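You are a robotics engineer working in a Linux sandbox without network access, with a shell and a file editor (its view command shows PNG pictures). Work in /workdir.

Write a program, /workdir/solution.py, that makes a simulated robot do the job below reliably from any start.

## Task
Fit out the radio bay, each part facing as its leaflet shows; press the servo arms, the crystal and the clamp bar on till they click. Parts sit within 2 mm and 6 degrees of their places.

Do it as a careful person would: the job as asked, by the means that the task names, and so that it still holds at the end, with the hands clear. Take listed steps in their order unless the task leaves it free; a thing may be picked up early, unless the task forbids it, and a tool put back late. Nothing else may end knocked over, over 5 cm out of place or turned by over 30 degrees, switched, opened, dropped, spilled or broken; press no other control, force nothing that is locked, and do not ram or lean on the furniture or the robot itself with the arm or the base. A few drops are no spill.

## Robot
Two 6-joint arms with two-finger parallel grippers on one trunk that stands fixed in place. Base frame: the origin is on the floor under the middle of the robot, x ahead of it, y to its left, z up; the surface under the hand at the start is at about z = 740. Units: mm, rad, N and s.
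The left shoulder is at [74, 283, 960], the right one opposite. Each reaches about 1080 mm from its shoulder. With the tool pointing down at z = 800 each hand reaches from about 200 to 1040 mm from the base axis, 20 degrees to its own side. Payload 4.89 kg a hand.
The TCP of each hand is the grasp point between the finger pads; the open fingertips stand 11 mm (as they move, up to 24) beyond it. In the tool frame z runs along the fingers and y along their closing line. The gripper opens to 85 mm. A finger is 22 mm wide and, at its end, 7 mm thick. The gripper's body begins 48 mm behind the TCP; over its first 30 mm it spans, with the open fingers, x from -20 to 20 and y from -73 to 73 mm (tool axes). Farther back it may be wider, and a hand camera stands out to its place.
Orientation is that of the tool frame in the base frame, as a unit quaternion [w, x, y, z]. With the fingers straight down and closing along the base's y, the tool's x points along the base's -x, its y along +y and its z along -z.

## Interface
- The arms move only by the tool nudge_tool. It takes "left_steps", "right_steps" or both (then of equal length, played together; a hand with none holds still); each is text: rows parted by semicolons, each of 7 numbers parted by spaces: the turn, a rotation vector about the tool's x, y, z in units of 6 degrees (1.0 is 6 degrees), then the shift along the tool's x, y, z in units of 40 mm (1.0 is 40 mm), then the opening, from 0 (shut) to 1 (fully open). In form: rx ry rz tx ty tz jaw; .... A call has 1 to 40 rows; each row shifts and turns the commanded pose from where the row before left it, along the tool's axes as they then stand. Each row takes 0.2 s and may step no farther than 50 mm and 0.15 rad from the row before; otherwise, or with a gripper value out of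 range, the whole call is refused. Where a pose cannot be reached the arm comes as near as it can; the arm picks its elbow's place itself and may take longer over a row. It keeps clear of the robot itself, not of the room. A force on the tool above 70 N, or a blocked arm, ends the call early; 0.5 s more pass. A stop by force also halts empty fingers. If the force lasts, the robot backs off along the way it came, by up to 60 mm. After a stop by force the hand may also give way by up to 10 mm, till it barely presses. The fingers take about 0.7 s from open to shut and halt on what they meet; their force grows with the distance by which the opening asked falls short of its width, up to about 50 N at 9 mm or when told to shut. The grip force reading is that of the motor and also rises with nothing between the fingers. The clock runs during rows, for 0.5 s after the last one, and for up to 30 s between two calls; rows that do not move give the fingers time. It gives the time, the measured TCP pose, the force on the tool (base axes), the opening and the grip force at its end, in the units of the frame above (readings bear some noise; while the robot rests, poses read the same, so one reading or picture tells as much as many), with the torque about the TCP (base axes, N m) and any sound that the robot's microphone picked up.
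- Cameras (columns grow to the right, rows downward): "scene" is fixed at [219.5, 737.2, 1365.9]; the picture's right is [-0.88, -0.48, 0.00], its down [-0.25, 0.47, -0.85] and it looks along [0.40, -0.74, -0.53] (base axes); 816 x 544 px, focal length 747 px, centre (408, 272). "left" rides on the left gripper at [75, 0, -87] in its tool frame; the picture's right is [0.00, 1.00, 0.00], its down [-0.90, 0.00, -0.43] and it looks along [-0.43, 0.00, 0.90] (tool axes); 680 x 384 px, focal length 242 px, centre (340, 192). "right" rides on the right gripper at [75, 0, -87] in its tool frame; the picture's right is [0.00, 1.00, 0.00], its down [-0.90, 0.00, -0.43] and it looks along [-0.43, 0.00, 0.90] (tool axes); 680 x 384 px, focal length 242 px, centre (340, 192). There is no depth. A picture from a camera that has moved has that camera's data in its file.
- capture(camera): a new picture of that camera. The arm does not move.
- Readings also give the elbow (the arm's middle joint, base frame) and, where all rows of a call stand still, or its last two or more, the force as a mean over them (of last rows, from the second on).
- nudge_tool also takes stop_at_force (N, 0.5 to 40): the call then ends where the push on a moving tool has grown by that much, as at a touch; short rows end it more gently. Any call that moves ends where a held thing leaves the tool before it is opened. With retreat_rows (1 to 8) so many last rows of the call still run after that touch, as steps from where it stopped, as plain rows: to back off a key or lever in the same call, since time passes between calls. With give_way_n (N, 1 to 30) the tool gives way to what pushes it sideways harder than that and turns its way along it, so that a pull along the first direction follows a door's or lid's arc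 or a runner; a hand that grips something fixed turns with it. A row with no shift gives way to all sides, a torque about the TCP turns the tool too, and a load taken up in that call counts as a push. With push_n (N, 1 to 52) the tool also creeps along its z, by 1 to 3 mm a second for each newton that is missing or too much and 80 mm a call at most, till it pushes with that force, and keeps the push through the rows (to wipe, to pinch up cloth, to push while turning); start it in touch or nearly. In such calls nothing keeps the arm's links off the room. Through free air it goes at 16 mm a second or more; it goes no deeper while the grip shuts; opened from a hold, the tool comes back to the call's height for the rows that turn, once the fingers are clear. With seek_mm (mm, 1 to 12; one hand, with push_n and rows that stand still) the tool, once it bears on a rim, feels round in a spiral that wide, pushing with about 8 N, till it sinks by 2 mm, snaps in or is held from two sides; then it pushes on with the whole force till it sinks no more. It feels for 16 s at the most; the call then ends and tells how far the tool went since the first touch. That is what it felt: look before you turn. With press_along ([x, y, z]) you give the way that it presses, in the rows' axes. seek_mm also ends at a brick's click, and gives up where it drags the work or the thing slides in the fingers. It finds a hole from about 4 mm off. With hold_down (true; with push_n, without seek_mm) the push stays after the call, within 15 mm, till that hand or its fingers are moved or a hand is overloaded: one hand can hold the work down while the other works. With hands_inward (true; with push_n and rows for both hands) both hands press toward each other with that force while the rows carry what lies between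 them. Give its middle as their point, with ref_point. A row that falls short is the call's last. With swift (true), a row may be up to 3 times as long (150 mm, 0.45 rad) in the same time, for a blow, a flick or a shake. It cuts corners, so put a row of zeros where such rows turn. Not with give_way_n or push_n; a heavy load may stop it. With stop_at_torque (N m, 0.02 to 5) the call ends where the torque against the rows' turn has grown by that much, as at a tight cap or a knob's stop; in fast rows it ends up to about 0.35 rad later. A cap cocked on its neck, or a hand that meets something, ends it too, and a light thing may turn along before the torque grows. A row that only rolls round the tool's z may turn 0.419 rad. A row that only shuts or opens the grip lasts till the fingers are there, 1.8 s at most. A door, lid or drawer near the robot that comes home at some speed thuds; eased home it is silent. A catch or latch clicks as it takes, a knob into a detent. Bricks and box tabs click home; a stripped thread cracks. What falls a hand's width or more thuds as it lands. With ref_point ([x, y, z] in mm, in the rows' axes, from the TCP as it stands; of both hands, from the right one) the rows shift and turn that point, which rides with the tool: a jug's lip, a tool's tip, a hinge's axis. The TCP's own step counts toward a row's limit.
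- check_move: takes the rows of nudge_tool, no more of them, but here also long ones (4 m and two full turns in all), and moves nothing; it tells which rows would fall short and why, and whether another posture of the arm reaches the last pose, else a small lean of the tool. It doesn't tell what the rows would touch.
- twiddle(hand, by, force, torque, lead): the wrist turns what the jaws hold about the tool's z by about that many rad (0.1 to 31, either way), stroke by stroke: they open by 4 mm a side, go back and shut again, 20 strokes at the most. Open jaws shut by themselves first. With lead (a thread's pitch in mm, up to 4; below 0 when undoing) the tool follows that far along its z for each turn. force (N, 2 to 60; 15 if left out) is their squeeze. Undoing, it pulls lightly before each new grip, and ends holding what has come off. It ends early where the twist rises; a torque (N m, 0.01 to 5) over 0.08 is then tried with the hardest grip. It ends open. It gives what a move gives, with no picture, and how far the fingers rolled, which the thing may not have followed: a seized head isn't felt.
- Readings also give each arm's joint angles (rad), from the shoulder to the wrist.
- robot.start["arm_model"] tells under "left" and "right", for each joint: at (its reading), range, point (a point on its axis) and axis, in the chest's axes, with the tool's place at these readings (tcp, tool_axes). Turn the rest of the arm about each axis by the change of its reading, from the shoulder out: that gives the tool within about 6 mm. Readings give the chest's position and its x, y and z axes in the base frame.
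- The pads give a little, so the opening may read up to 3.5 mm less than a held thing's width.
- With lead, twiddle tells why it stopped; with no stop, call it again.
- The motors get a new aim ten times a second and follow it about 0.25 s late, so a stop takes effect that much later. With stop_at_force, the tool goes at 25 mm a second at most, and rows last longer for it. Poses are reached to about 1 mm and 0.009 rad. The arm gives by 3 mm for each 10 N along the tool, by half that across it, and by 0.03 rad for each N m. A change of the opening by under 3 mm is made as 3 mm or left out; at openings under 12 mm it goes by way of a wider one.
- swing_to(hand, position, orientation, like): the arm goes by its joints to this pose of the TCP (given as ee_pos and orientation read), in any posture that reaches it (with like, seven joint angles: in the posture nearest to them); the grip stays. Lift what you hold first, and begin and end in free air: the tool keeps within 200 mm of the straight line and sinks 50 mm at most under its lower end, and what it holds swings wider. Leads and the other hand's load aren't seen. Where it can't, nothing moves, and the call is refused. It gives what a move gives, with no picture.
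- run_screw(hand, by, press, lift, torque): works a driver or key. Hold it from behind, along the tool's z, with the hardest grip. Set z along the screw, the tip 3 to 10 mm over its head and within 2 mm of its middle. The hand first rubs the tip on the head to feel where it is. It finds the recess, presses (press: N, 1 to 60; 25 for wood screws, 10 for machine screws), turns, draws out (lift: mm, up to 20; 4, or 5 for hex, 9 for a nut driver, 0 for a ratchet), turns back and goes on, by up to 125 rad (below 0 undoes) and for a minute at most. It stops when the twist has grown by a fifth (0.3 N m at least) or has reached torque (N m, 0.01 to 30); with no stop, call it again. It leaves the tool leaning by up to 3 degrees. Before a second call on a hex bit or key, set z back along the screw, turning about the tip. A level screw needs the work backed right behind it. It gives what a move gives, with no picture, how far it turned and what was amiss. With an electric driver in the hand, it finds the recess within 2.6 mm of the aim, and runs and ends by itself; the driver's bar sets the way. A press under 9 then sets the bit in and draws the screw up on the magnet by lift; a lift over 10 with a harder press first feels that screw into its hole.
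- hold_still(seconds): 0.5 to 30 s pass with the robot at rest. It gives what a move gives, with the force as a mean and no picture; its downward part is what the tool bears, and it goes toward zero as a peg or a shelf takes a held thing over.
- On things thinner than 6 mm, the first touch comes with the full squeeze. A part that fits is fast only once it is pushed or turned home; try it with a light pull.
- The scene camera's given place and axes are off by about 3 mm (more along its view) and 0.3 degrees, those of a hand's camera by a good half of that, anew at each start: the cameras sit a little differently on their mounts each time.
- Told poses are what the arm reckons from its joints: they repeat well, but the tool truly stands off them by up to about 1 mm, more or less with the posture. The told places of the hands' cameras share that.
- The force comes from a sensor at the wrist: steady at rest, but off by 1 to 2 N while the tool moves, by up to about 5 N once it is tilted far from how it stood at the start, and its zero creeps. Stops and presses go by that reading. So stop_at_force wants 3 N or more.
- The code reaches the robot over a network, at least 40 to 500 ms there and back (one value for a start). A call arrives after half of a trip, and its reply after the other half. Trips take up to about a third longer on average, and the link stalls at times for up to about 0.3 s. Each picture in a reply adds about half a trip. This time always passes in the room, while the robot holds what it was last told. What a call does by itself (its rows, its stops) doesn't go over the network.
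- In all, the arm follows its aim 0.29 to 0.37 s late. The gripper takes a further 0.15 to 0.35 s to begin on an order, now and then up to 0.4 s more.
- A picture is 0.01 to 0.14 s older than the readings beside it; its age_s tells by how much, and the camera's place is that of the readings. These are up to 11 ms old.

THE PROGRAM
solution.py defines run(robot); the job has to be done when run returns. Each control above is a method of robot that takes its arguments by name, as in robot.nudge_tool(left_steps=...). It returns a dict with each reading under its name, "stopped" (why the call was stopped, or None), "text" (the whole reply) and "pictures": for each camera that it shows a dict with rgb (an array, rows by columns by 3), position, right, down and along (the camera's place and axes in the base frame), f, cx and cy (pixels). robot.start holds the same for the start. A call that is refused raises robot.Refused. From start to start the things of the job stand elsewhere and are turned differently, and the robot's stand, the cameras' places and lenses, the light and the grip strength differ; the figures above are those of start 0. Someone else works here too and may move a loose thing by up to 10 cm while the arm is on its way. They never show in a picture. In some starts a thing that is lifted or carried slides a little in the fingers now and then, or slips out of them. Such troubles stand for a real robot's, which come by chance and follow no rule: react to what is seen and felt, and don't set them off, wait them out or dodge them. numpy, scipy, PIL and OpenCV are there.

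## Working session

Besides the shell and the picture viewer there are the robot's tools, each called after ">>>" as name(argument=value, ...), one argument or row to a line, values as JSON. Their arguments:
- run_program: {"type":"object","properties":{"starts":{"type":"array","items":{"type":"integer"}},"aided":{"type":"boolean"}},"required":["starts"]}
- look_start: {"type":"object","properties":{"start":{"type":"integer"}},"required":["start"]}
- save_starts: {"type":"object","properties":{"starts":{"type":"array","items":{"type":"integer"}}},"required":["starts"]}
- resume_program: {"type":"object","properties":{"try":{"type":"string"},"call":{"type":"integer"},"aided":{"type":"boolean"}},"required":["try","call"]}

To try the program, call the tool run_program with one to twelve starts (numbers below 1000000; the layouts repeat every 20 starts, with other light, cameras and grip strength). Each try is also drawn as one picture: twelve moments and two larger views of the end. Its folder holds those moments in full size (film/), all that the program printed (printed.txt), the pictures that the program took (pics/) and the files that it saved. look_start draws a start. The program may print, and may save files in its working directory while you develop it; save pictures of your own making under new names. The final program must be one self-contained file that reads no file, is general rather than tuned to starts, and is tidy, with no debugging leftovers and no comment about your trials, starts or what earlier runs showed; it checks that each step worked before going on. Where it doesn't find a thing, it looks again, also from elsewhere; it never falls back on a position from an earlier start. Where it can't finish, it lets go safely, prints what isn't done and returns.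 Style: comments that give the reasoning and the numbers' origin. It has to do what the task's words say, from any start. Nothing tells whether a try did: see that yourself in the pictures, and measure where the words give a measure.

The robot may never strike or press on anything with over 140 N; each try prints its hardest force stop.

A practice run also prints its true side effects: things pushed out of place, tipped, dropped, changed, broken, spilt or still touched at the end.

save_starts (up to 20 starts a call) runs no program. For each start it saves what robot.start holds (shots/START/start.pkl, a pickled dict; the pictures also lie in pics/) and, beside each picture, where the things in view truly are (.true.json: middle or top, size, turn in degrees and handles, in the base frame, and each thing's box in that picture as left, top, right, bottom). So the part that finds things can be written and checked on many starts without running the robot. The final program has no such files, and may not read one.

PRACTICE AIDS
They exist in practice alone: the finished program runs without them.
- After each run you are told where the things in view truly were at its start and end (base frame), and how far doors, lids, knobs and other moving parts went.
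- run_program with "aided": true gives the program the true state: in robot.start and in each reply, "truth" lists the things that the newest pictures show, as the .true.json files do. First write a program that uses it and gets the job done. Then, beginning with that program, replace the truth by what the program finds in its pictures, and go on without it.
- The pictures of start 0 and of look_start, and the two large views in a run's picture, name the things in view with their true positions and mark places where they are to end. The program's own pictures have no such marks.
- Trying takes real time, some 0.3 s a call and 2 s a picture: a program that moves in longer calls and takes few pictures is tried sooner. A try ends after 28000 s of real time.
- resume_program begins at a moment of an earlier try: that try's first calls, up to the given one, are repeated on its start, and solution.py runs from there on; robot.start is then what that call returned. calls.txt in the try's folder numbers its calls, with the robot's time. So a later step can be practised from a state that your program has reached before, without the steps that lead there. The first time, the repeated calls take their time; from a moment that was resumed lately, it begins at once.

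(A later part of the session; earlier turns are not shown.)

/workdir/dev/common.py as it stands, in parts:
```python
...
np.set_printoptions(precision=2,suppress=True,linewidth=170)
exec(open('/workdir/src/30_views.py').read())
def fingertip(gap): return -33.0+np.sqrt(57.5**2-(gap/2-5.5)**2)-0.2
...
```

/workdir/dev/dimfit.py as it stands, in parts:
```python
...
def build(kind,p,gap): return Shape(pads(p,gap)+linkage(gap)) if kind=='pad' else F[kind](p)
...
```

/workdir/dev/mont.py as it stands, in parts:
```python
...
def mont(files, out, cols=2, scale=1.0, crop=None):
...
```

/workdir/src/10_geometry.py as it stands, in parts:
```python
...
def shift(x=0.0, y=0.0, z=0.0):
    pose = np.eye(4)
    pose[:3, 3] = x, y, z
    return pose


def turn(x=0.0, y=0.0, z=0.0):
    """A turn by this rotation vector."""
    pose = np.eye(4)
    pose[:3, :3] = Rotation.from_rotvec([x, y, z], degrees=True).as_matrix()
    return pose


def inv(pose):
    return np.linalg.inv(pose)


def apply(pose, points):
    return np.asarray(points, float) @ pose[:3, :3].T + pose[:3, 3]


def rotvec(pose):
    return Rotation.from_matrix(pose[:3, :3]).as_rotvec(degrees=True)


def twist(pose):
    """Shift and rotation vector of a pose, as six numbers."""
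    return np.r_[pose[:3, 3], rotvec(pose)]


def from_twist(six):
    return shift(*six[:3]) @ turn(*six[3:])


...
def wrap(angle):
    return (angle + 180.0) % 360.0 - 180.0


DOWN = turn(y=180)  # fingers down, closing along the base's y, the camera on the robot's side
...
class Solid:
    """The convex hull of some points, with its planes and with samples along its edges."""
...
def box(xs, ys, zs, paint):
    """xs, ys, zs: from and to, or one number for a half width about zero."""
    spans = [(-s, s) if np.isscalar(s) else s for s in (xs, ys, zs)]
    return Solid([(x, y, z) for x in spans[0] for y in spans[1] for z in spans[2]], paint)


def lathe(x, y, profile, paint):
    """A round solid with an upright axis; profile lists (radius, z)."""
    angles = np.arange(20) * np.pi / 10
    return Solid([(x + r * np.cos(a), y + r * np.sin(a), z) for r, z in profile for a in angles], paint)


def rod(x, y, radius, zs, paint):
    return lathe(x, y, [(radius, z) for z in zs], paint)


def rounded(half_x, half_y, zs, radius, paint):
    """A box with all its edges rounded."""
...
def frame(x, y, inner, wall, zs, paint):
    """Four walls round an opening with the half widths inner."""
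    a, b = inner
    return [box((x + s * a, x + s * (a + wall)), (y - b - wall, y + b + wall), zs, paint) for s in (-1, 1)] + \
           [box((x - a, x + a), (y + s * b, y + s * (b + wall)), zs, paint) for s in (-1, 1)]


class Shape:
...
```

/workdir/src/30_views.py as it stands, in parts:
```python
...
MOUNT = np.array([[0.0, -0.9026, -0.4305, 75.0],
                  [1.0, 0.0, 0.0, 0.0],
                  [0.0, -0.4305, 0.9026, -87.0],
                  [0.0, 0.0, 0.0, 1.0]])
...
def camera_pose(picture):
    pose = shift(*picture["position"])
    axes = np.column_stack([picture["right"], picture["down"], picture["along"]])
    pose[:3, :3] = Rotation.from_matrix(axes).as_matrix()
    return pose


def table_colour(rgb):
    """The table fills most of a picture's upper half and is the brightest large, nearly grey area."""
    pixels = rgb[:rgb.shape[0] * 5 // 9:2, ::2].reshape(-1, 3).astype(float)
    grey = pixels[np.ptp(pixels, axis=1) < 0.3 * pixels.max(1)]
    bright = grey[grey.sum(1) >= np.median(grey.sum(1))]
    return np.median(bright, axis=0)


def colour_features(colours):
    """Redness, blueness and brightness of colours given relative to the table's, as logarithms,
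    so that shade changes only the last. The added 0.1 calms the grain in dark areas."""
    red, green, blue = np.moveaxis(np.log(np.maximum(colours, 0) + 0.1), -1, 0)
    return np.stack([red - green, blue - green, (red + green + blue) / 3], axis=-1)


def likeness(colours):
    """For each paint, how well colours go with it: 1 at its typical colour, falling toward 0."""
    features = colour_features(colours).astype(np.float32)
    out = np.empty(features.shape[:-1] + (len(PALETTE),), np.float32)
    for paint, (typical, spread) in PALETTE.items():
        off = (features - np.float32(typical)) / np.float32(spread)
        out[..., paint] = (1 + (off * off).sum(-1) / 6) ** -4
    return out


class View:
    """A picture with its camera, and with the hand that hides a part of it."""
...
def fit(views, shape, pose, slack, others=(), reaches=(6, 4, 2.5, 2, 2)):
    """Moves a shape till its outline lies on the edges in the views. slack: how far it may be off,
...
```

View /workdir/start0/pics/000_scene.png

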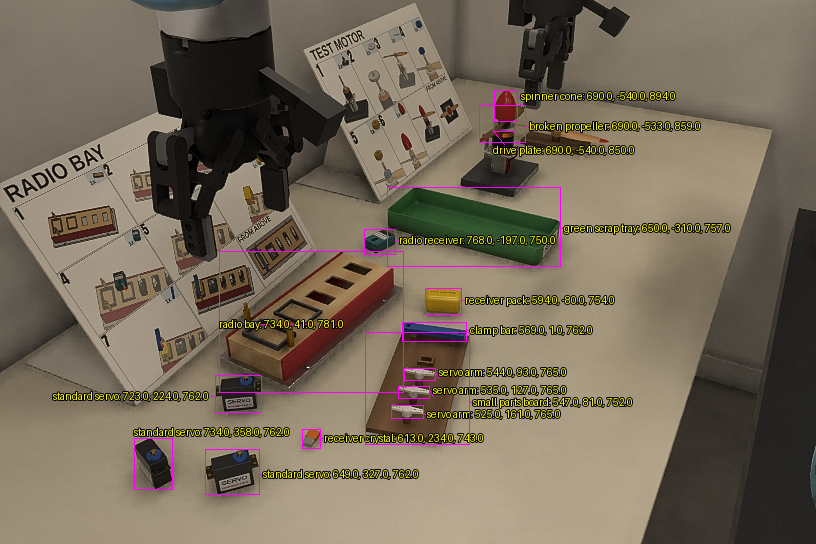

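```bash
cd /workdir; ls runs/005_start2 runs/005_start2/pics | head -40; cat dev/mont.py; cat shots/2/pics/000_scene.true.json | python -c "
import json,sys
d=json.load(sys.stdin)
for t in (d if isinstance(d,list) else d.get('things',d)): print(t)
"; python - <<'E'
import pickle
s=pickle.load(open('/workdir/shots/2/start.pkl','rb'))
for k,v in s.items():
    if k not in('pictures',): print(k,str(v)[:1500])
E
```

```text
runs/005_start2:
calls.txt
film
film.png
log.pkl
pics
printed.txt
solution.py

runs/005_start2/pics:
000_left.json
000_left.png
000_right.json
000_right.png
000_scene.json
000_scene.png
006_left.json
006_left.png
010_left.json
010_left.png
013_left.json
013_left.png
017_left.json
017_left.png
020_left.json
020_left.png
024_left.json
024_left.png
027_left.json
027_left.png
031_left.json
031_left.png
033_left.json
033_left.png
036_left.json
036_left.png
038_left.json
038_left.png
040_left.json
040_left.png
import sys, cv2, numpy as np
def mont(files, out, cols=2, scale=1.0, crop=None):
    ims=[]
    for f in files:
        im=cv2.imread(f) if isinstance(f,str) else f
        if crop: im=im[crop[1]:crop[3],crop[0]:crop[2]]
        im=cv2.resize(im,None,fx=scale,fy=scale,interpolation=cv2.INTER_CUBIC if scale>1 else cv2.INTER_AREA)
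        ims.append(im)
    h=max(i.shape[0] for i in ims); w=max(i.shape[1] for i in ims)
    rows=(len(ims)+cols-1)//cols
    M=np.zeros((rows*h,cols*w,3),np.uint8)
    for k,i in enumerate(ims):
        M[(k//cols)*h:(k//cols)*h+i.shape[0],(k%cols)*w:(k%cols)*w+i.shape[1]]=i
    cv2.imwrite(out,M)
{'name': 'radio bay', 'centre': [695.0, -6.0, 781.0], 'size': [270.0, 120.0, 83.0], 'yaw': -87.0, 'tilt': 0, 'foot_top_z': [740.0, 823.0], 'box': [261, 128, 427, 273]}
{'name': 'standard servo', 'centre': [434.0, 195.0, 762.0], 'size': [20.0, 54.0, 45.0], 'yaw': -119.0, 'tilt': 0, 'foot_top_z': [740.0, 785.0], 'box': [412, 339, 448, 386]}
{'name': 'standard servo', 'centre': [409.0, 19.0, 762.0], 'size': [20.0, 54.0, 45.0], 'yaw': 36.0, 'tilt': 0, 'foot_top_z': [740.0, 785.0], 'box': [505, 260, 527, 301]}
{'name': 'standard servo', 'centre': [448.0, 306.0, 762.0], 'size': [20.0, 54.0, 45.0], 'yaw': -32.0, 'tilt': 0, 'foot_top_z': [740.0, 785.0], 'box': [340, 403, 392, 447]}
{'name': 'radio receiver', 'centre': [566.0, -142.0, 750.0], 'size': [30.0, 46.0, 20.0], 'yaw': -107.0, 'tilt': 0, 'foot_top_z': [740.0, 759.0], 'box': [453, 166, 488, 196]}
{'name': 'receiver pack', 'centre': [469.0, -85.0, 754.0], 'size': [29.0, 52.0, 29.0], 'yaw': -146.0, 'tilt': 0, 'foot_top_z': [740.0, 769.0], 'box': [498, 204, 522, 240]}
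{'name': 'servo arm', 'centre': [536.0, 172.0, 765.0], 'size': [12.0, 38.0, 10.0], 'yaw': -90.0, 'tilt': 0, 'foot_top_z': [760.0, 769.0], 'box': [356, 303, 382, 319]}
{'name': 'servo arm', 'centre': [536.0, 137.0, 765.0], 'size': [12.0, 38.0, 10.0], 'yaw': -90.0, 'tilt': 0, 'foot_top_z': [760.0, 769.0], 'box': [372, 286, 398, 301]}
{'name': 'servo arm', 'centre': [536.0, 102.0, 765.0], 'size': [12.0, 38.0, 10.0], 'yaw': -90.0, 'tilt': 0, 'foot_top_z': [760.0, 769.0], 'box': [387, 269, 413, 284]}
{'name': 'receiver crystal', 'centre': [635.0, 277.0, 743.0], 'size': [7.0, 14.0, 23.0], 'yaw': -2.0, 'tilt': 90, 'foot_top_z': [740.0, 747.0], 'box': [246, 337, 266, 354]}
{'name': 'clamp bar', 'centre': [535.0, 7.0, 762.0], 'size': [14.0, 86.0, 8.0], 'yaw': -90.0, 'tilt': 0, 'foot_top_z': [758.0, 766.0], 'box': [409, 222, 467, 254]}
{'name': 'leaflet', 'centre': [874.0, 19.0, 873.0], 'size': [420.0, 193.0, 265.0], 'yaw': -90.0, 'tilt': 0, 'foot_top_z': [740.0, 1005.0], 'box': [57, 3, 373, 278]}
{'name': 'small parts board', 'centre': [536.0, 90.0, 752.0], 'size': [205.0, 92.0, 24.0], 'yaw': -90.0, 'tilt': 0, 'foot_top_z': [740.0, 763.0], 'box': [331, 232, 473, 350]}
{'name': 'green scrap tray', 'centre': [600.0, -360.0, 757.0], 'size': [110.0, 280.0, 35.0], 'yaw': -90.0, 'tilt': 0, 'foot_top_z': [740.0, 775.0], 'box': [430, 58, 604, 151]}
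stopped None
text t: 0.0
left_ee_pos: [677.1, 240.4, 1052.9]
left_orientation: [0.0, 0.0, 1.0, 0.0]
left_wrist_force: [-0.2, 0.0, 0.0]
left_torque: [0.01, -0.02, 0.0]
left_finger_gap: 85.2
left_grasp_force: 0.1
left_joint angles: [0.073, 0.342, 0.0, 1.398, 1.738, 1.571, 0.073]
left_elbow: [201.1, 403.2, 1360.1]
right_ee_pos: [538.9, -153.8, 1067.9]
right_orientation: [0.0, 0.0, 1.0, 0.0]
right_wrist_force: [0.2, -0.1, 0.1]
right_torque: [0.01, 0.03, 0.0]
right_finger_gap: 85.2
right_grasp_force: 0.0
right_joint angles: [0.26, 0.108, 0.0, 1.649, 1.758, 1.571, 0.26]
right_elbow: [102.9, -401.1, 1383.0]
chest position: [0.1, 0.1, 960.1]
chest axes: [[1.0, 0.0, 0.0], [0.0, 1.0, 0.0], [0.0, 0.0, 1.0]]
t 0.0
left_ee_pos [677.1, 240.4, 1052.9]
left_orientation [0.0, 0.0, 1.0, 0.0]
left_wrist_force [-0.2, 0.0, 0.0]
left_torque [0.01, -0.02, 0.0]
left_finger_gap 85.2
left_grasp_force 0.1
left_joint angles [0.073, 0.342, 0.0, 1.398, 1.738, 1.571, 0.073]
left_elbow [201.1, 403.2, 1360.1]
right_ee_pos [538.9, -153.8, 1067.9]
right_orientation [0.0, 0.0, 1.0, 0.0]
right_wrist_force [0.2, -0.1, 0.1]
right_torque [0.01, 0.03, 0.0]
right_finger_gap 85.2
right_grasp_force 0.0
right_joint angles [0.26, 0.108, 0.0, 1.649, 1.758, 1.571, 0.26]
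right_elbow [102.9, -401.1, 1383.0]
chest position [0.1, 0.1, 960.1]
chest axes [[1.0, 0.0, 0.0], [0.0, 1.0, 0.0], [0.0, 0.0, 1.0]]
arm_model {'left': {'at': [0.07313, 0.34139, 0.00017, 1.39714, 1.738, 1.57027, 0.07278], 'range': [[-2.96706, 2.96706], [-1.65806, 1.95477], [0.0, 0.0], [0.03491, 2.86234], [-1.15192, 4.76475], [-2.96706, 2.96706], [-3.05433, 3.05433]], 'point': [[60.0, 420.0, 0.0], [49.9, 282.4, 0.0], [49.9, 282.4, 0.0], [201.4, 402.6, 400.5], [586.9, 374.4, 335.0], [577.6, 247.7, 335.0], [677.3, 240.4, 234.9]], 'axis': [[0.0, 0.0, -1.0], [0.0731, 0.9973, 0.0], [0.0, 0.0, 0.0], [0.0731, 0.9973, 0.0], [-0.0731, -0.9973, 0.0], [0.9973, -0.0731, -0.0006], [0.0006, 0.0004, 1.0]], 'slides': [False, False, False, False, False, False, False], 'tcp': [677.2, 240.3, 92.9], 'tool_axes': [[-1.0, 0.0003, 0.0006], [0.0003, 1.0, -0.0004], [-0.0006, -0.0004, -1.0]]}, 'right': {'at': [0.2597, 0.10838, 0.0, 1.64864, 1.75667, 1.57062, 0.26005], 'range': [[-2.96706, 2.96706], [-1.65806, 1.95477], [0.0, 0.0], [0.03491, 2.86234], [-1.15192, 4.76475], [-2.96706, 2.96706], [-3.05433, 3.05433]], 'point': [[60.0, -420.0, 0.0], [24.5, -286.6, 0.0], [24.5, -286.6, 0.0], [102.6, -401.4, 422.5], [474.9, -302.5, 350.0], [442.3, -179.7, 350.0], [538.9, -154.0, 249.9]], 'axis': [[0.0, 0.0, 1.0], [-0.2569, 0.9664, 0.0], [0.0, 0.0, 0.0], [-0.2569, 0.9664, 0.0], [0.2569, -0.9664, 0.0], [-0.9664, -0.2569, 0.0002], [-0.0002, 0.0002, -1.0]], 'slides': [False, False, False, False, False, False, False], 'tcp': [538.9, -154.0, 107.9], 'tool_axes': [[-1.0, 0.0002, 0.0002], [0.0002, 1.0, 0.0002], [-0.0002, 0.0002, -1.0]]}}
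```

```bash
cd /workdir; python - <<'E'
import pickle,sys,cv2,numpy as np
sys.path.insert(0,'dev')
from mont import mont
log=pickle.load(open('runs/005_start2/log.pkl','rb'))
idx={}
for i,(n,o,c) in enumerate(log): idx.setdefault(n,[]).append(i)
print({k:(v[0],v[-1]) for k,v in idx.items()})
sel=[idx['bay'][8],idx['bay'][9],idx['board'][3],idx['board'][5],idx['receiver crystal'][0],idx['servo arm'][0]]
mont([np.ascontiguousarray(log[i][2]['pictures']['left']['rgb'][:,:,::-1]) for i in sel],'dev/m1.png',2,1.4)
E
```

```text
{'jaw': (0, 7), 'bay': (8, 34), 'standard servo': (35, 43), 'radio receiver': (44, 52), 'receiver pack': (53, 61), 'receiver crystal': (62, 70), 'clamp bar': (71, 79), 'servo arm': (80, 88), 'board': (89, 97)}
```

View /workdir/dev/m1.png

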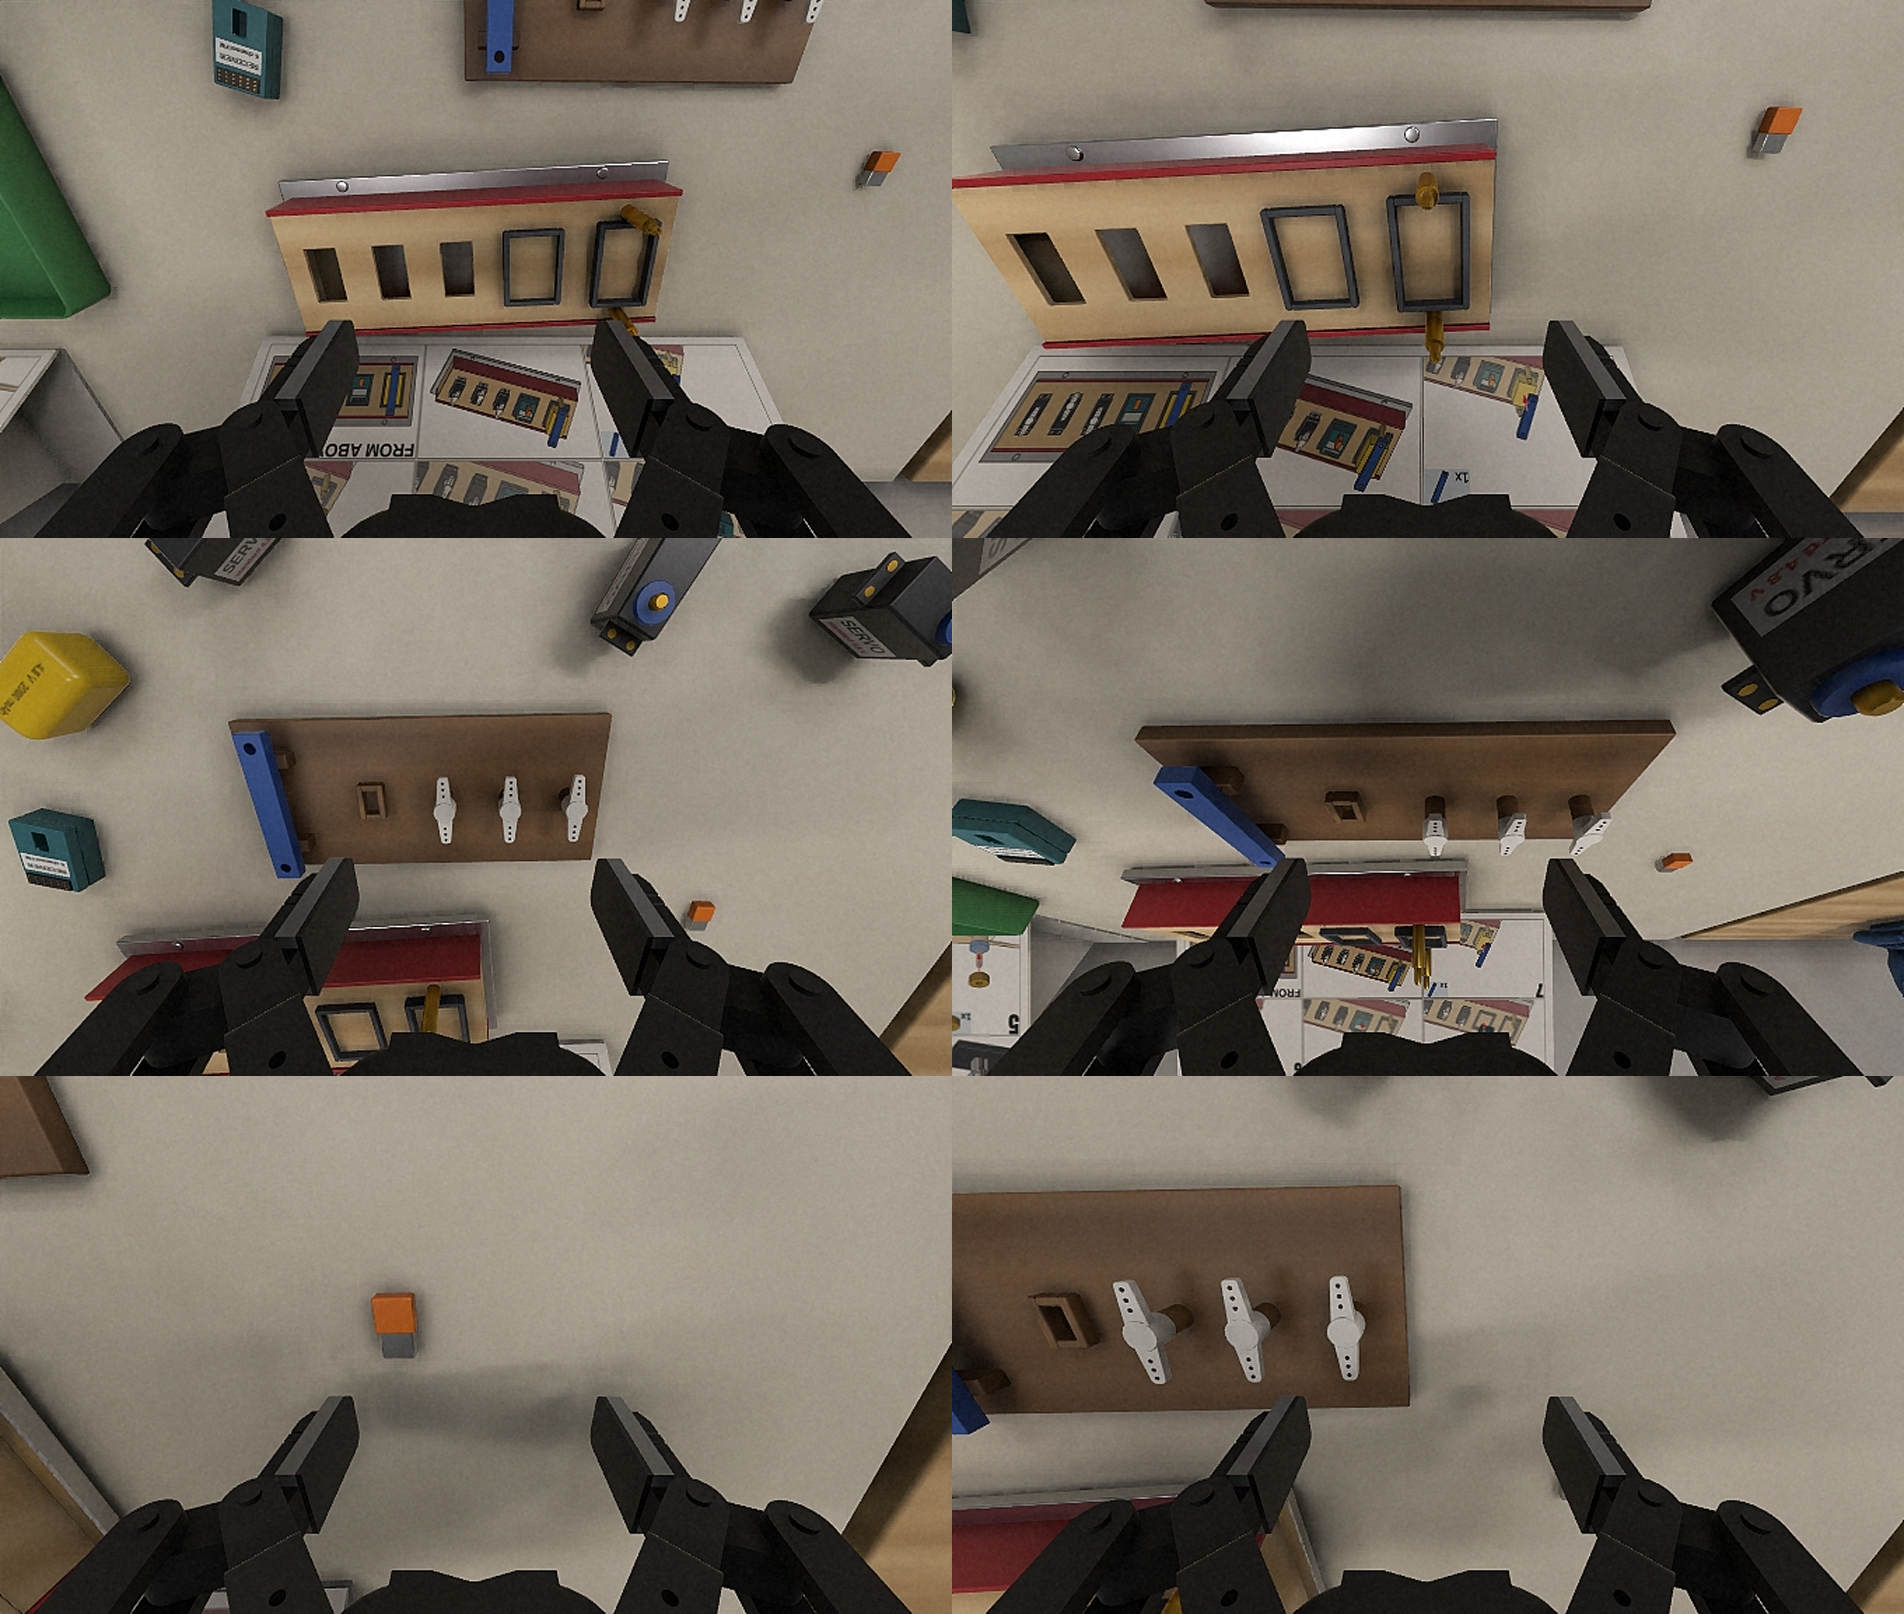

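```bash
cd /workdir; sed -i '1i from functools import cached_property, lru_cache\n' src/10_geometry.py
cat > src/20_models.py <<'E'


# ------------------------------------------------------------------------------------------------
# The kit and the hand. Sizes are measured on the things; a part's origin is the middle of its
# underside, with y along its length. The bay's x runs from the posts toward the servo cut-outs.
# ------------------------------------------------------------------------------------------------

SIGNS = (-1, 1)
DECK = 42.3  # top of the bay's deck
SHAFT_Y, SLOT_Y = 10.0, -12.0  # the servo's shaft and the receiver's crystal slot, off the middle
SERVO_XS, RECEIVER_X, PACK_X = (12.0, 57.0, 102.0), -38.0, -97.0

SERVO = Shape(
    [rounded(10, 20, (0, 37.2), 1.7, BLACK), box(8.9, 26.9, (25.1, 28), BLACK),
     rod(0, SHAFT_Y, 7.5, (37.2, 40.1), BLUE), lathe(0, SHAFT_Y, [(2.8, 40.1), (2.8, 44.2), (2, 45)], BRASS)]
    + [rod(a * 5, b * 23.9, 1.7, (28, 28.3), BRASS) for a in SIGNS for b in SIGNS]
    + [box((a * 10, a * 10.1), 16, (5, 20.7), WHITE) for a in SIGNS])

RECEIVER = Shape(
    [rounded(15, 23, (0, 18.4), 1.4, TEAL), box(12.45, (-1.35, 10.5), (18.4, 18.5), WHITE),
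     box(12, (13, 22), (18.4, 19.2), BLACK), box(3.8, (SLOT_Y - 6.6, SLOT_Y + 6.6), (18.4, 18.45), BLACK)])

PACK = Shape([rounded(14.2, 25.75, (0, 29), 6, YELLOW)])

CRYSTAL = Shape([rounded(2.95, 5.8, (0, 11.2), 1, STEEL), rounded(3.55, 6.6, (10.2, 22.8), 0.6, ORANGE)])

ARM = Shape(
    [rod(0, 0, 5.7, (0, 9.4), WHITE)]
    + [Solid([(a * x, b * y, z) for x, y in ((3.65, 4), (2.55, 17.8), (1.55, 18.8)) for a in SIGNS
              for z in (5.5, 9.2)], WHITE) for b in SIGNS]
    + [rod(0, b * y, 0.8, (9.2, 9.25), BLACK) for b in SIGNS for y in (9.5, 13, 16.5)])

BAR = Shape([box(6.8, 43, (0, 7.75), BLUE)] + [rod(0, b * 35.5, 3.15, (7.75, 7.8), BLACK) for b in SIGNS])


def bay_shape():
    # Only the upper rims of the cut-outs show as clean edges, so the deck is modelled as a skin.
    skin = (DECK - 0.3, DECK)
    xs = [-127.2] + [x + s * 10.75 for x in SERVO_XS for s in SIGNS] + [127.2]
    solids = [box((xs[k], xs[k + 1]), 20.75, skin, WOOD) for k in (0, 2, 4, 6)]
    solids += [box(123.2, 43.75, (5, skin[0]), BLACK), box(138, 61, (0, 5), VEIL)]
    solids += frame(RECEIVER_X, 0, (15.7, 23.7), 3.7, (DECK, 47.5), BLACK)
    solids += frame(PACK_X, 0, (15.2, 26.7), 3.6, (DECK, 49.4), BLACK)
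    for s in SIGNS:
        solids += [box(127.2, (s * 20.75, s * 43.75), skin, WOOD),
                   box((s * 127.2, s * 123.2), 43.75, (5, skin[0]), WOOD),
                   box(127.8, (s * 43.75, s * 48), (5, 43.8), RED),
                   rod(PACK_X, s * 35.5, 4.5, (DECK, 71.6), BRASS),
                   lathe(PACK_X, s * 35.5, [(2.55, 71.6), (2.55, 80.4), (0.8, 82.9)], BRASS)]
    return Shape(solids)


BAY = bay_shape()

PEG_XS, BLOCK_X = (-82.5, -47.5, -12.5), 82.5  # where the board holds the arms and the bar
BOARD = Shape([box(102.5, 46, (0, 7.65), BROWN)] + [rod(x, 0, 4.5, (7.65, 19.9), BROWN) for x in PEG_XS]
              + [box((23, 37), 10, (7.65, 15), BROWN)]
              + [box((BLOCK_X - 7, BLOCK_X + 7), (s * 20, s * 30), (7.65, 18.1), BROWN) for s in SIGNS])

PAD_WIDTH, PAD_THICKNESS, PAD_LENGTH = 21.8, 6.8, 37.6


def fingertip(gap):
    """How far the fingertips stand beyond the TCP: they swing on links of 57.5 mm, from 24 mm
    when shut to 11 mm when open."""
    return np.sqrt(57.5 ** 2 - (gap / 2 - 5.5) ** 2) - 33.2


@lru_cache(None)
def gripper(gap):
    """The hand in its tool frame. Only the pads are exact; the rest errs on the large side."""
    half, tip = gap / 2, fingertip(gap)
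    corner = [(PAD_WIDTH / 2 - 4.5 + 4.5 * np.cos(a), tip - 4.5 + 4.5 * np.sin(a)) for a in np.radians([0, 30, 60, 90])]
    solids = [Solid([(a * x, s * y, z) for x, z in corner + [(PAD_WIDTH / 2, tip - PAD_LENGTH)] for a in SIGNS
                     for y in (half, half + PAD_THICKNESS)], BLACK) for s in SIGNS]
    knuckle, elbow = (half + 7.7, tip - 44.5), (half + 25.6, tip - 51)
    ring = [(np.cos(a), np.sin(a)) for a in np.arange(8) * np.pi / 4]
    for width, ends, radius in ((8, [(half + 9, tip - 12), (half + 10, tip - 40)], 5), (14, [knuckle, elbow], 7),
                                (20, [knuckle, (13.2, -77.5)], 7), (14, [elbow, (64, -82)], 8)):
        solids += [Solid([(a * width, s * (y + radius * c), z + radius * d) for a in SIGNS for y, z in ends
                          for c, d in ring], VEIL) for s in SIGNS]
    return Shape(solids + [box(20, 30, (-70, -48), VEIL), rod(0, 0, 40, (-240, -62), VEIL)])


def paint(rgb, spread):
    """A paint's colour where the table shows as (165, 158, 143), and how far its features stray."""
    return colour_features(np.array(rgb) / [165.0, 158.0, 143.0]), spread


def colour_features(colours):
    """Redness, blueness and brightness of colours given relative to the table's, as logarithms,
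    so that shade changes only the last. The added 0.1 calms the grain in dark areas."""
    red, green, blue = np.moveaxis(np.log(np.maximum(colours, 0) + 0.1), -1, 0)
    return np.stack([red - green, blue - green, (red + green + blue) / 3], axis=-1)


PALETTE = {PALE: paint((150, 144, 130), (0.05, 0.06, 0.3)), BLACK: paint((35, 35, 35), (0.08, 0.1, 0.3)),
           BLUE: paint((40, 62, 120), (0.15, 0.2, 0.3)), BRASS: paint((115, 80, 20), (0.1, 0.25, 0.3)),
           YELLOW: paint((155, 125, 15), (0.08, 0.3, 0.25)), ORANGE: paint((175, 85, 20), (0.15, 0.2, 0.25)),
           TEAL: paint((35, 68, 68), (0.15, 0.1, 0.3)), RED: paint((115, 25, 32), (0.25, 0.12, 0.3)),
           WOOD: paint((160, 128, 88), (0.05, 0.08, 0.2)), BROWN: paint((90, 62, 42), (0.08, 0.08, 0.3)),
           GREEN: paint((35, 80, 35), (0.15, 0.15, 0.3)), WHITE: paint((175, 173, 168), (0.05, 0.06, 0.25)),
           STEEL: paint((100, 100, 100), (0.06, 0.07, 0.3))}
E
python - <<'E'
import re
s=open('/workdir/src/30_views.py').read()
a=s.index('def colour_features'); b=s.index('def likeness')
open('/workdir/src/30_views.py','w').write(s[:a]+s[b:])
E
cat > src/40_hand.py <<'E'


# ------------------------------------------------------------------------------------------------
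# One arm with its hand and camera
# ------------------------------------------------------------------------------------------------

OPEN = 85.0


def between(a, b, step=40.0, angle=8.0):
    """Poses on the straight way from a (left out) to b. The defaults are safely inside a row's
    limits of 50 mm and 0.15 rad."""
    six = twist(inv(a) @ b)
    count = int(max(np.linalg.norm(six[:3]) / step, np.linalg.norm(six[3:]) / angle)) + 1
    return [a @ from_twist(six * (k + 1) / count) for k in range(count)]


class Hand:
    def __init__(self, robot, side):
        self.robot, self.side = robot, side
        self.sign = 1 if side == "left" else -1
        self.mount = MOUNT
        self.read(robot.start)
        self.aim, self.jaw = self.pose, OPEN  # what the hand was last told; rows count from there
        model = robot.start["arm_model"][side]
        self.turning = [i for i, axis in enumerate(model["axis"]) if any(axis)]
        self.at, self.range, points, self.axes = (np.array(model[key])[self.turning]
                                                  for key in ("at", "range", "point", "axis"))
        self.points = points + robot.start["chest position"]  # the chest's axes are the base's
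        self.rest = self.pose
        self.white = table_colour(robot.start["pictures"][side]["rgb"])

    def read(self, reply):
        self.reply = reply
        self.pose = shift(*reply[self.side + "_ee_pos"])
        self.pose[:3, :3] = Rotation.from_quat(np.roll(reply[self.side + "_orientation"], -1)).as_matrix()
        self.gap = reply[self.side + "_finger_gap"]
        self.force = np.array(reply[self.side + "_wrist_force"])

    @property
    def joints(self):
        return np.array(self.reply[self.side + "_joint angles"])[self.turning]

    def chain(self, joints):
        """The tool's pose at these joint angles, and each joint's point and axis."""
        pose, points, axes = np.eye(4), [], []
        turns = Rotation.from_rotvec(self.axes * (joints - self.at)[:, None]).as_matrix()
        for point, axis, rotation in zip(self.points, self.axes, turns):
            points.append(apply(pose, point))
            axes.append(pose[:3, :3] @ axis)
            link = shift(*(point - rotation @ point))
            link[:3, :3] = rotation
            pose = pose @ link
        return pose @ self.rest, np.array(points), np.array(axes)

    def solve(self, goal):
        """Joint angles for a pose in the posture of the start (elbow up, wrist down), or None.
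        Poses close to a joint's end or to the stretched arm don't count as in reach."""
        joints = self.at.copy()
        for _ in range(30):
            pose, points, axes = self.chain(joints)
            miss = np.r_[goal[:3, 3] - pose[:3, 3], np.radians(rotvec(goal @ inv(pose)))]
            if np.linalg.norm(miss * [1, 1, 1, 200, 200, 200]) < 0.5:
                joints[5] = np.radians(wrap(np.degrees(joints[5])))
                inside = (joints > self.range[:, 0] + 0.08) & (joints < self.range[:, 1] - 0.08)
                return joints if inside.all() and joints[2] > 0.25 and np.sin(joints[4]) > 0.25 else None
            jacobian = np.vstack([np.cross(axes, pose[:3, 3] - points).T, axes.T])
            step = np.linalg.lstsq(jacobian, miss, rcond=None)[0]
            joints += step / max(1.0, np.abs(step[:5]).max() / 0.4)
        return None

    def follow(self, poses, settle=0, **options):
        """Plays poses as rows, then stands still for some rows. Tells whether all were played."""
        rows = []
        for pose in list(poses) + [None] * settle:
            six = np.zeros(6) if pose is None else twist(inv(self.aim) @ pose)
            rows.append(" ".join("%.5f" % v for v in (*six[3:] / 6, *six[:3] / 40, self.jaw / OPEN)))
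            self.aim = self.aim @ from_twist(six)
        for k in range(0, len(rows), 40):
            self.read(self.robot.nudge_tool(**{self.side + "_steps": ";".join(rows[k:k + 40])}, **options))
            if self.reply["stopped"] or "push_n" in options:
                self.aim = self.pose
            if self.reply["stopped"]:
                return False
        return True

    def move(self, goal, settle=0, step=40.0, **options):
        return self.follow(between(self.aim, goal, step), settle, **options)

    def grip(self, gap):
        """Sets the opening; a row that does nothing else lasts till the fingers are there."""
        self.jaw = gap
        return self.follow([], 1)

    def look(self):
        picture = self.robot.capture(camera=self.side)["pictures"][self.side]
        # The camera's axes are told more finely than the tool's, its place less well than the TCP.
        tool = camera_pose(picture) @ inv(MOUNT)
        tool[:3, 3] = self.pose[:3, 3]
        return View(picture, tool @ self.mount, self.white, tool, self.gap)
E
cat > dev/build.sh <<'E'
#!/bin/bash
# usage: build.sh tail.py [tail2.py]  -> solution.py = src/* + tails
cd /workdir; cat src/[0-9]*.py "$@" > solution.py; python -m py_compile solution.py && wc -l solution.py
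E
chmod +x dev/build.sh
cat > dev/exp1.py <<'E'

import pickle
np.set_printoptions(precision=2,suppress=True,linewidth=170)
LOG=[]
def run(robot):
    try: run2(robot)
    finally: pickle.dump(LOG,open('log.pkl','wb'))
def run2(robot):
    L=Hand(robot,'left'); R=Hand(robot,'right')
    cap=robot.capture
    T={}
    for t in robot.start['truth']: T.setdefault(t['name'],[]).append(t)
    def tp(t,z=None): return shift(t['centre'][0],t['centre'][1],t['foot_top_z'][0] if z is None else z)@turn(z=t['yaw'])
    def look(h,name,**kw):
        c=robot.capture(camera=h.side); pic=c['pictures'][h.side]
        tool=camera_pose(pic)@inv(MOUNT); tool[:3,3]=h.pose[:3,3]
        LOG.append((name,h.reply,c,kw))
        return View(pic,tool@h.mount,h.white,tool,h.gap)
    def say(h,n):
        o=h.reply
        extra={k:v for k,v in o.items() if not k.startswith(('left_','right_','chest')) and k not in('text','truth','pictures')}
        print(n,'pos',h.pose[:3,3],'F',h.force,'gap',h.gap,'grip',o[h.side+'_grasp_force'],extra)
    R.move(shift(450,-450,1050)@DOWN)
    h=L
    def over(p,z): q=p.copy(); q[2,3]=z; return q
    def travel(goal,z=880):
        h.move(over(h.aim,max(z,h.aim[2,3])))
        a=h.aim; j0=h.solve(a); j1=h.solve(over(goal,z))
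        assert j1 is not None
        n=int(max(np.linalg.norm(over(goal,z)[:3,3]-a[:3,3])/40,np.degrees(np.abs(j1-j0).max())/6))+1
        ps=[]
        for k in range(1,n+1):
            p=h.chain(j0+(j1-j0)*k/n)[0]; p[:3,3]=a[:3,3]+(over(goal,z)[:3,3]-a[:3,3])*k/n; ps.append(p)
        ps[-1]=over(goal,z)
        h.follow(ps+between(ps[-1],goal),3)
    h.move(shift(500,200,950)@DOWN,3)
    v=look(h,'pads')
    pose,share=fit([v],gripper(round(h.gap*2)/2),v.tool,[1.5,1.5,1.5,.01,.01,.01])
    print('pads',twist(inv(v.tool)@pose),share)
    bay=tp(T['radio bay'][0])
    travel(bay@shift(0,-40,170)@turn(z=90)@DOWN,910)
    v=look(h,'bay'); b2,share=fit([v],BAY,bay,[2,2,2,.3,.3,2]); print('bay',twist(inv(bay)@b2),share); bay=b2
    placed=[(BAY,bay)]
    def transfer(name,shape,pose,target,width,tipz,clear,flip=0,press=10,dy=0):
        nonlocal bay
        G=shift(0,dy,tipz+fingertip(width))@turn(z=90+flip)@DOWN
        travel(pose@G@shift(z=-45))
        h.grip(70); h.follow([],1)
        v=look(h,name+' before',pose=pose)
        p2,share=fit([v],shape,pose,[2,2,.3,.1,.1,3]); print(name,'seen',twist(inv(pose)@p2),share); pose=p2
        h.grip(width+12)
        h.move(pose@G,2,stop_at_force=8); say(h,'down')
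        h.grip(0); h.follow([],1); say(h,'shut')
        H=inv(h.pose)@pose; H[1,3]=0
        v=look(h,name+' gripped',H=H)
        h.move(h.aim@shift(z=-25),2,step=10); say(h,'lifted')
        travel(shift(z=clear+4)@bay@target@inv(H))
        v=look(h,name+' hover',H=H,bay=bay)
        held=v.tool@H
        p2,share=fit([v],shape,held,[1,1,.5,1,1,1],placed,reaches=(4,2.5,2,2)); print(name,'held',twist(inv(held)@p2),share)
        b2,share=fit([v],BAY,bay,[2,2,2,.3,.3,1],placed[1:]+[(shape,p2)],reaches=(4,2.5,2,2)); print('bay',twist(inv(bay)@b2),share)
        H=inv(v.tool)@p2; bay=b2; placed[0]=(BAY,bay)
        goal=bay@target@inv(H)
        h.move(shift(z=clear+1.5)@goal,2); say(h,'above'); print('  err',twist(inv(goal)@h.pose))
        h.move(shift(z=-3)@goal,step=4,stop_at_force=5); say(h,'touch'); print('  err',twist(inv(goal)@h.pose))
        h.follow([],4,push_n=press); say(h,'pushed'); print('  err',twist(inv(goal)@h.pose)); print(h.reply['text'])
        v=look(h,name+' in',H=H,bay=bay)
        h.grip(width+10); say(h,'open')
        h.move(h.aim@shift(z=-45),2); h.grip(70); h.follow([],1)
        v=look(h,name+' after',bay=bay)
        want=bay@target
        p2,share=fit([v],shape,want,[2,2,4,2,2,3],placed); print(name,'final',twist(inv(want)@p2),share)
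        for t in LOG[-1][2]['truth']:
            if t['name']==name: print('   truth',apply(inv(bay),t['centre']),t['yaw'],t['tilt'],t['foot_top_z'])
        placed.append((shape,p2)); return p2
    S=[]
    for t,x,yaw in zip(T['standard servo'],SERVO_XS,(0,180,0)):
        S.append(transfer('standard servo',SERVO,tp(t),shift(x,0,DECK-25.1)@turn(z=yaw),20,27.5,25.1,flip=yaw))
    for t,s,yaw in zip(T['servo arm'],S,(0,180,0)):
        transfer('servo arm',ARM,tp(t,759.9),inv(bay)@s@shift(0,SHAFT_Y,40.5)@turn(z=yaw),11.4,1.5,4.5,press=30)
    r=transfer('radio receiver',RECEIVER,tp(T['radio receiver'][0]),shift(RECEIVER_X,0,DECK),30,7.5,5.2)
    transfer('receiver pack',PACK,tp(T['receiver pack'][0]),shift(PACK_X,0,DECK),28.5,9.5,7.1)
    transfer('clamp bar',BAR,tp(T['clamp bar'][0],758.1),shift(PACK_X,0,71.6),13.6,1.5,11.3,press=40)
    h.move(h.aim@shift(z=-100))
E
dev/build.sh dev/exp1.py
```

```text
623 solution.py
```

>>> run_program(
  starts=[2],
  aided=true,
)

```text
start 2: the program ran to its end; ended at 312 s after 214 calls; force stops 0; side effects: none; picture: runs/006_start2/film.png
truly, at the start (base frame, mm): radio bay middle [695.0, -6.0, 781.0], turned -87.0 degrees; standard servo middle [434.0, 195.0, 762.0], turned -119.0 degrees; standard servo middle [409.0, 19.0, 762.0], turned 36.0 degrees; standard servo middle [448.0, 306.0, 762.0], turned -32.0 degrees; radio receiver middle [566.0, -142.0, 750.0], turned -107.0 degrees; receiver pack middle [469.0, -85.0, 754.0], turned -146.0 degrees; servo arm middle [536.0, 172.0, 765.0], turned -90.0 degrees; servo arm middle [536.0, 137.0, 765.0], turned -90.0 degrees; servo arm middle [536.0, 102.0, 765.0], turned -90.0 degrees; receiver crystal middle [635.0, 277.0, 743.0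], turned -2.0 degrees; clamp bar middle [535.0, 7.0, 762.0], turned -90.0 degrees; leaflet middle [874.0, 19.0, 873.0], turned -90.0 degrees; small parts board middle [536.0, 90.0, 752.0], turned -90.0 degrees; green scrap tray middle [600.0, -360.0, 757.0], turned -90.0 degrees
truly, at the end (base frame, mm): radio bay middle [695.0, -6.0, 781.0], turned -87.0 degrees; standard servo middle [696.0, -18.0, 779.0], turned -87.0 degrees; standard servo middle [699.0, -63.0, 779.0], turned 93.0 degrees; standard servo middle [701.0, -107.0, 779.0], turned -87.0 degrees; radio receiver middle [694.0, 32.0, 792.0], turned -87.0 degrees; receiver pack middle [691.0, 91.0, 796.0], turned -87.0 degrees; servo arm middle [707.0, -17.0, 803.0], turned -98.0 degrees; servo arm middle [689.0, -63.0, 803.0], turned -86.0 degrees; servo arm middle [724.0, -113.0, 799.0], turned -179.0 degrees; receiver crystal middle [635.0, 277.0, 743.0], turned -2.0 degrees; clamp bar middle [691.0, 91.0, 817.0], turned -87.0 degrees; leaflet middle [874.0, 19.0, 873.0], turned -90.0 degrees; small parts board middle [536.0, 90.0, 752.0], turned -90.0 degrees; spinner cone middle [640.0, -590.0, 894.0], turned -90.0 degrees; broken propeller middle [640.0, -583.0, 859.0], turned -90.0 degrees; drive plate middle [640.0, -590.0, 850.0], turned -90.0 degrees
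 47.9 {'stopped': None, 't': 291.9, "left joints allow a turn about the tool's z of": [3.491, -2.443]}
lifted pos [535.7   7.1 804.2] F [0.2 0.2 0.2] gap 14.0 grip 47.7 {'stopped': None, 't': 294.0, "left joints allow a turn about the tool's z of": [3.491, -2.443]}
clamp bar held [ 0.39 -0.26 -0.07 -0.9   0.06 -0.14] 0.8901160838063299
bay [ 0.34 -0.03 -0.3   0.08  0.   -0.02] 0.8846746120786002
above pos [690.3  90.7 841.4] F [ 0.  -0.2  0.2] gap 14.0 grip 47.7 {'stopped': None, 't': 299.7, "left joints allow a turn about the tool's z of": [3.316, -2.618]}
  err [-0.31 -0.2  -9.11  0.28 -0.39  0.  ]
touch pos [690.2  90.9 835.5] F [-0.3  0.1  0.6] gap 14.0 grip 47.4 {'stopped': "stopped in row 4 (left hand): the force on the tool changed by as much as was asked; the commanded pose now lies on the row's line, as far along as the tool got", 't': 301.2, "left joints allow a turn about the tool's z of": [3.316, -2.618], 'stopped in row 4 (left hand)': "the force on the tool changed by as much as was asked; the commanded pose now lies on the row's line, as far along as the tool got"}
  err [-0.04  0.04 -3.21  0.28 -0.39  0.  ]
pushed pos [690.6  90.7 834.9] F [-12.9   5.   38.6] gap 14.0 grip 47.7 {'stopped': None, 't': 302.8, "left joints allow a turn about the tool's z of": [3.316, -2.618]}
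  err [-0.41 -0.18 -2.6  -0.07  0.06  0.13]
t: 302.8
left_ee_pos: [690.6, 90.7, 834.9]
left_orientation: [0.015, -0.026, 1.0, -0.002]
left_wrist_force: [-12.9, 5.0, 38.6]
left_mean force: [-8.67, 3.73, 26.26]
left_torque: [0.26, 0.69, 0.01]
left_finger_gap: 14.0
left_grasp_force: 47.7
left_joint angles: [0.293, 0.679, 0.0, 1.48, 2.187, 1.578, 0.347]
left_elbow: [313.0, 336.2, 1291.0]
right_ee_pos: [448.8, -449.9, 1050.7]
right_orientation: [0.001, 0.0, 1.0, 0.0]
right_wrist_force: [-0.2, -0.4, 0.4]
right_mean force: [-0.39, -0.25, 0.28]
right_torque: [0.04, -0.02, 0.01]
right_finger_gap: 85.2
right_grasp_force: 0.1
right_joint angles: [-0.426, -0.279, 0.0, 2.046, 1.766, 1.571, -0.426]
right_elbow: [-43.9, -364.9, 1369.0]
left joints allow a turn about the tool's z of: [3.316, -2.618]
chest position: [-1.2, -0.1, 960.0]
chest axes: [[1.0, 0.0, 0.0012], [0.0, 1.0, 0.0], [-0.0012, 0.0, 1.0]]
open pos [690.9  91.  835.3] F [0.  0.3 0.3] gap 23.7 grip 0.2 {'stopped': None, 't': 305.4, "left joints allow a turn about the tool's z of": [3.316, -2.618]}
clamp bar final [-0.    0.4   2.19 -1.17 -0.27 -0.06] 0.9529268907374022
   truth [-97.63   0.9   78.31] -87.0 0 [813.0, 821.0]
```

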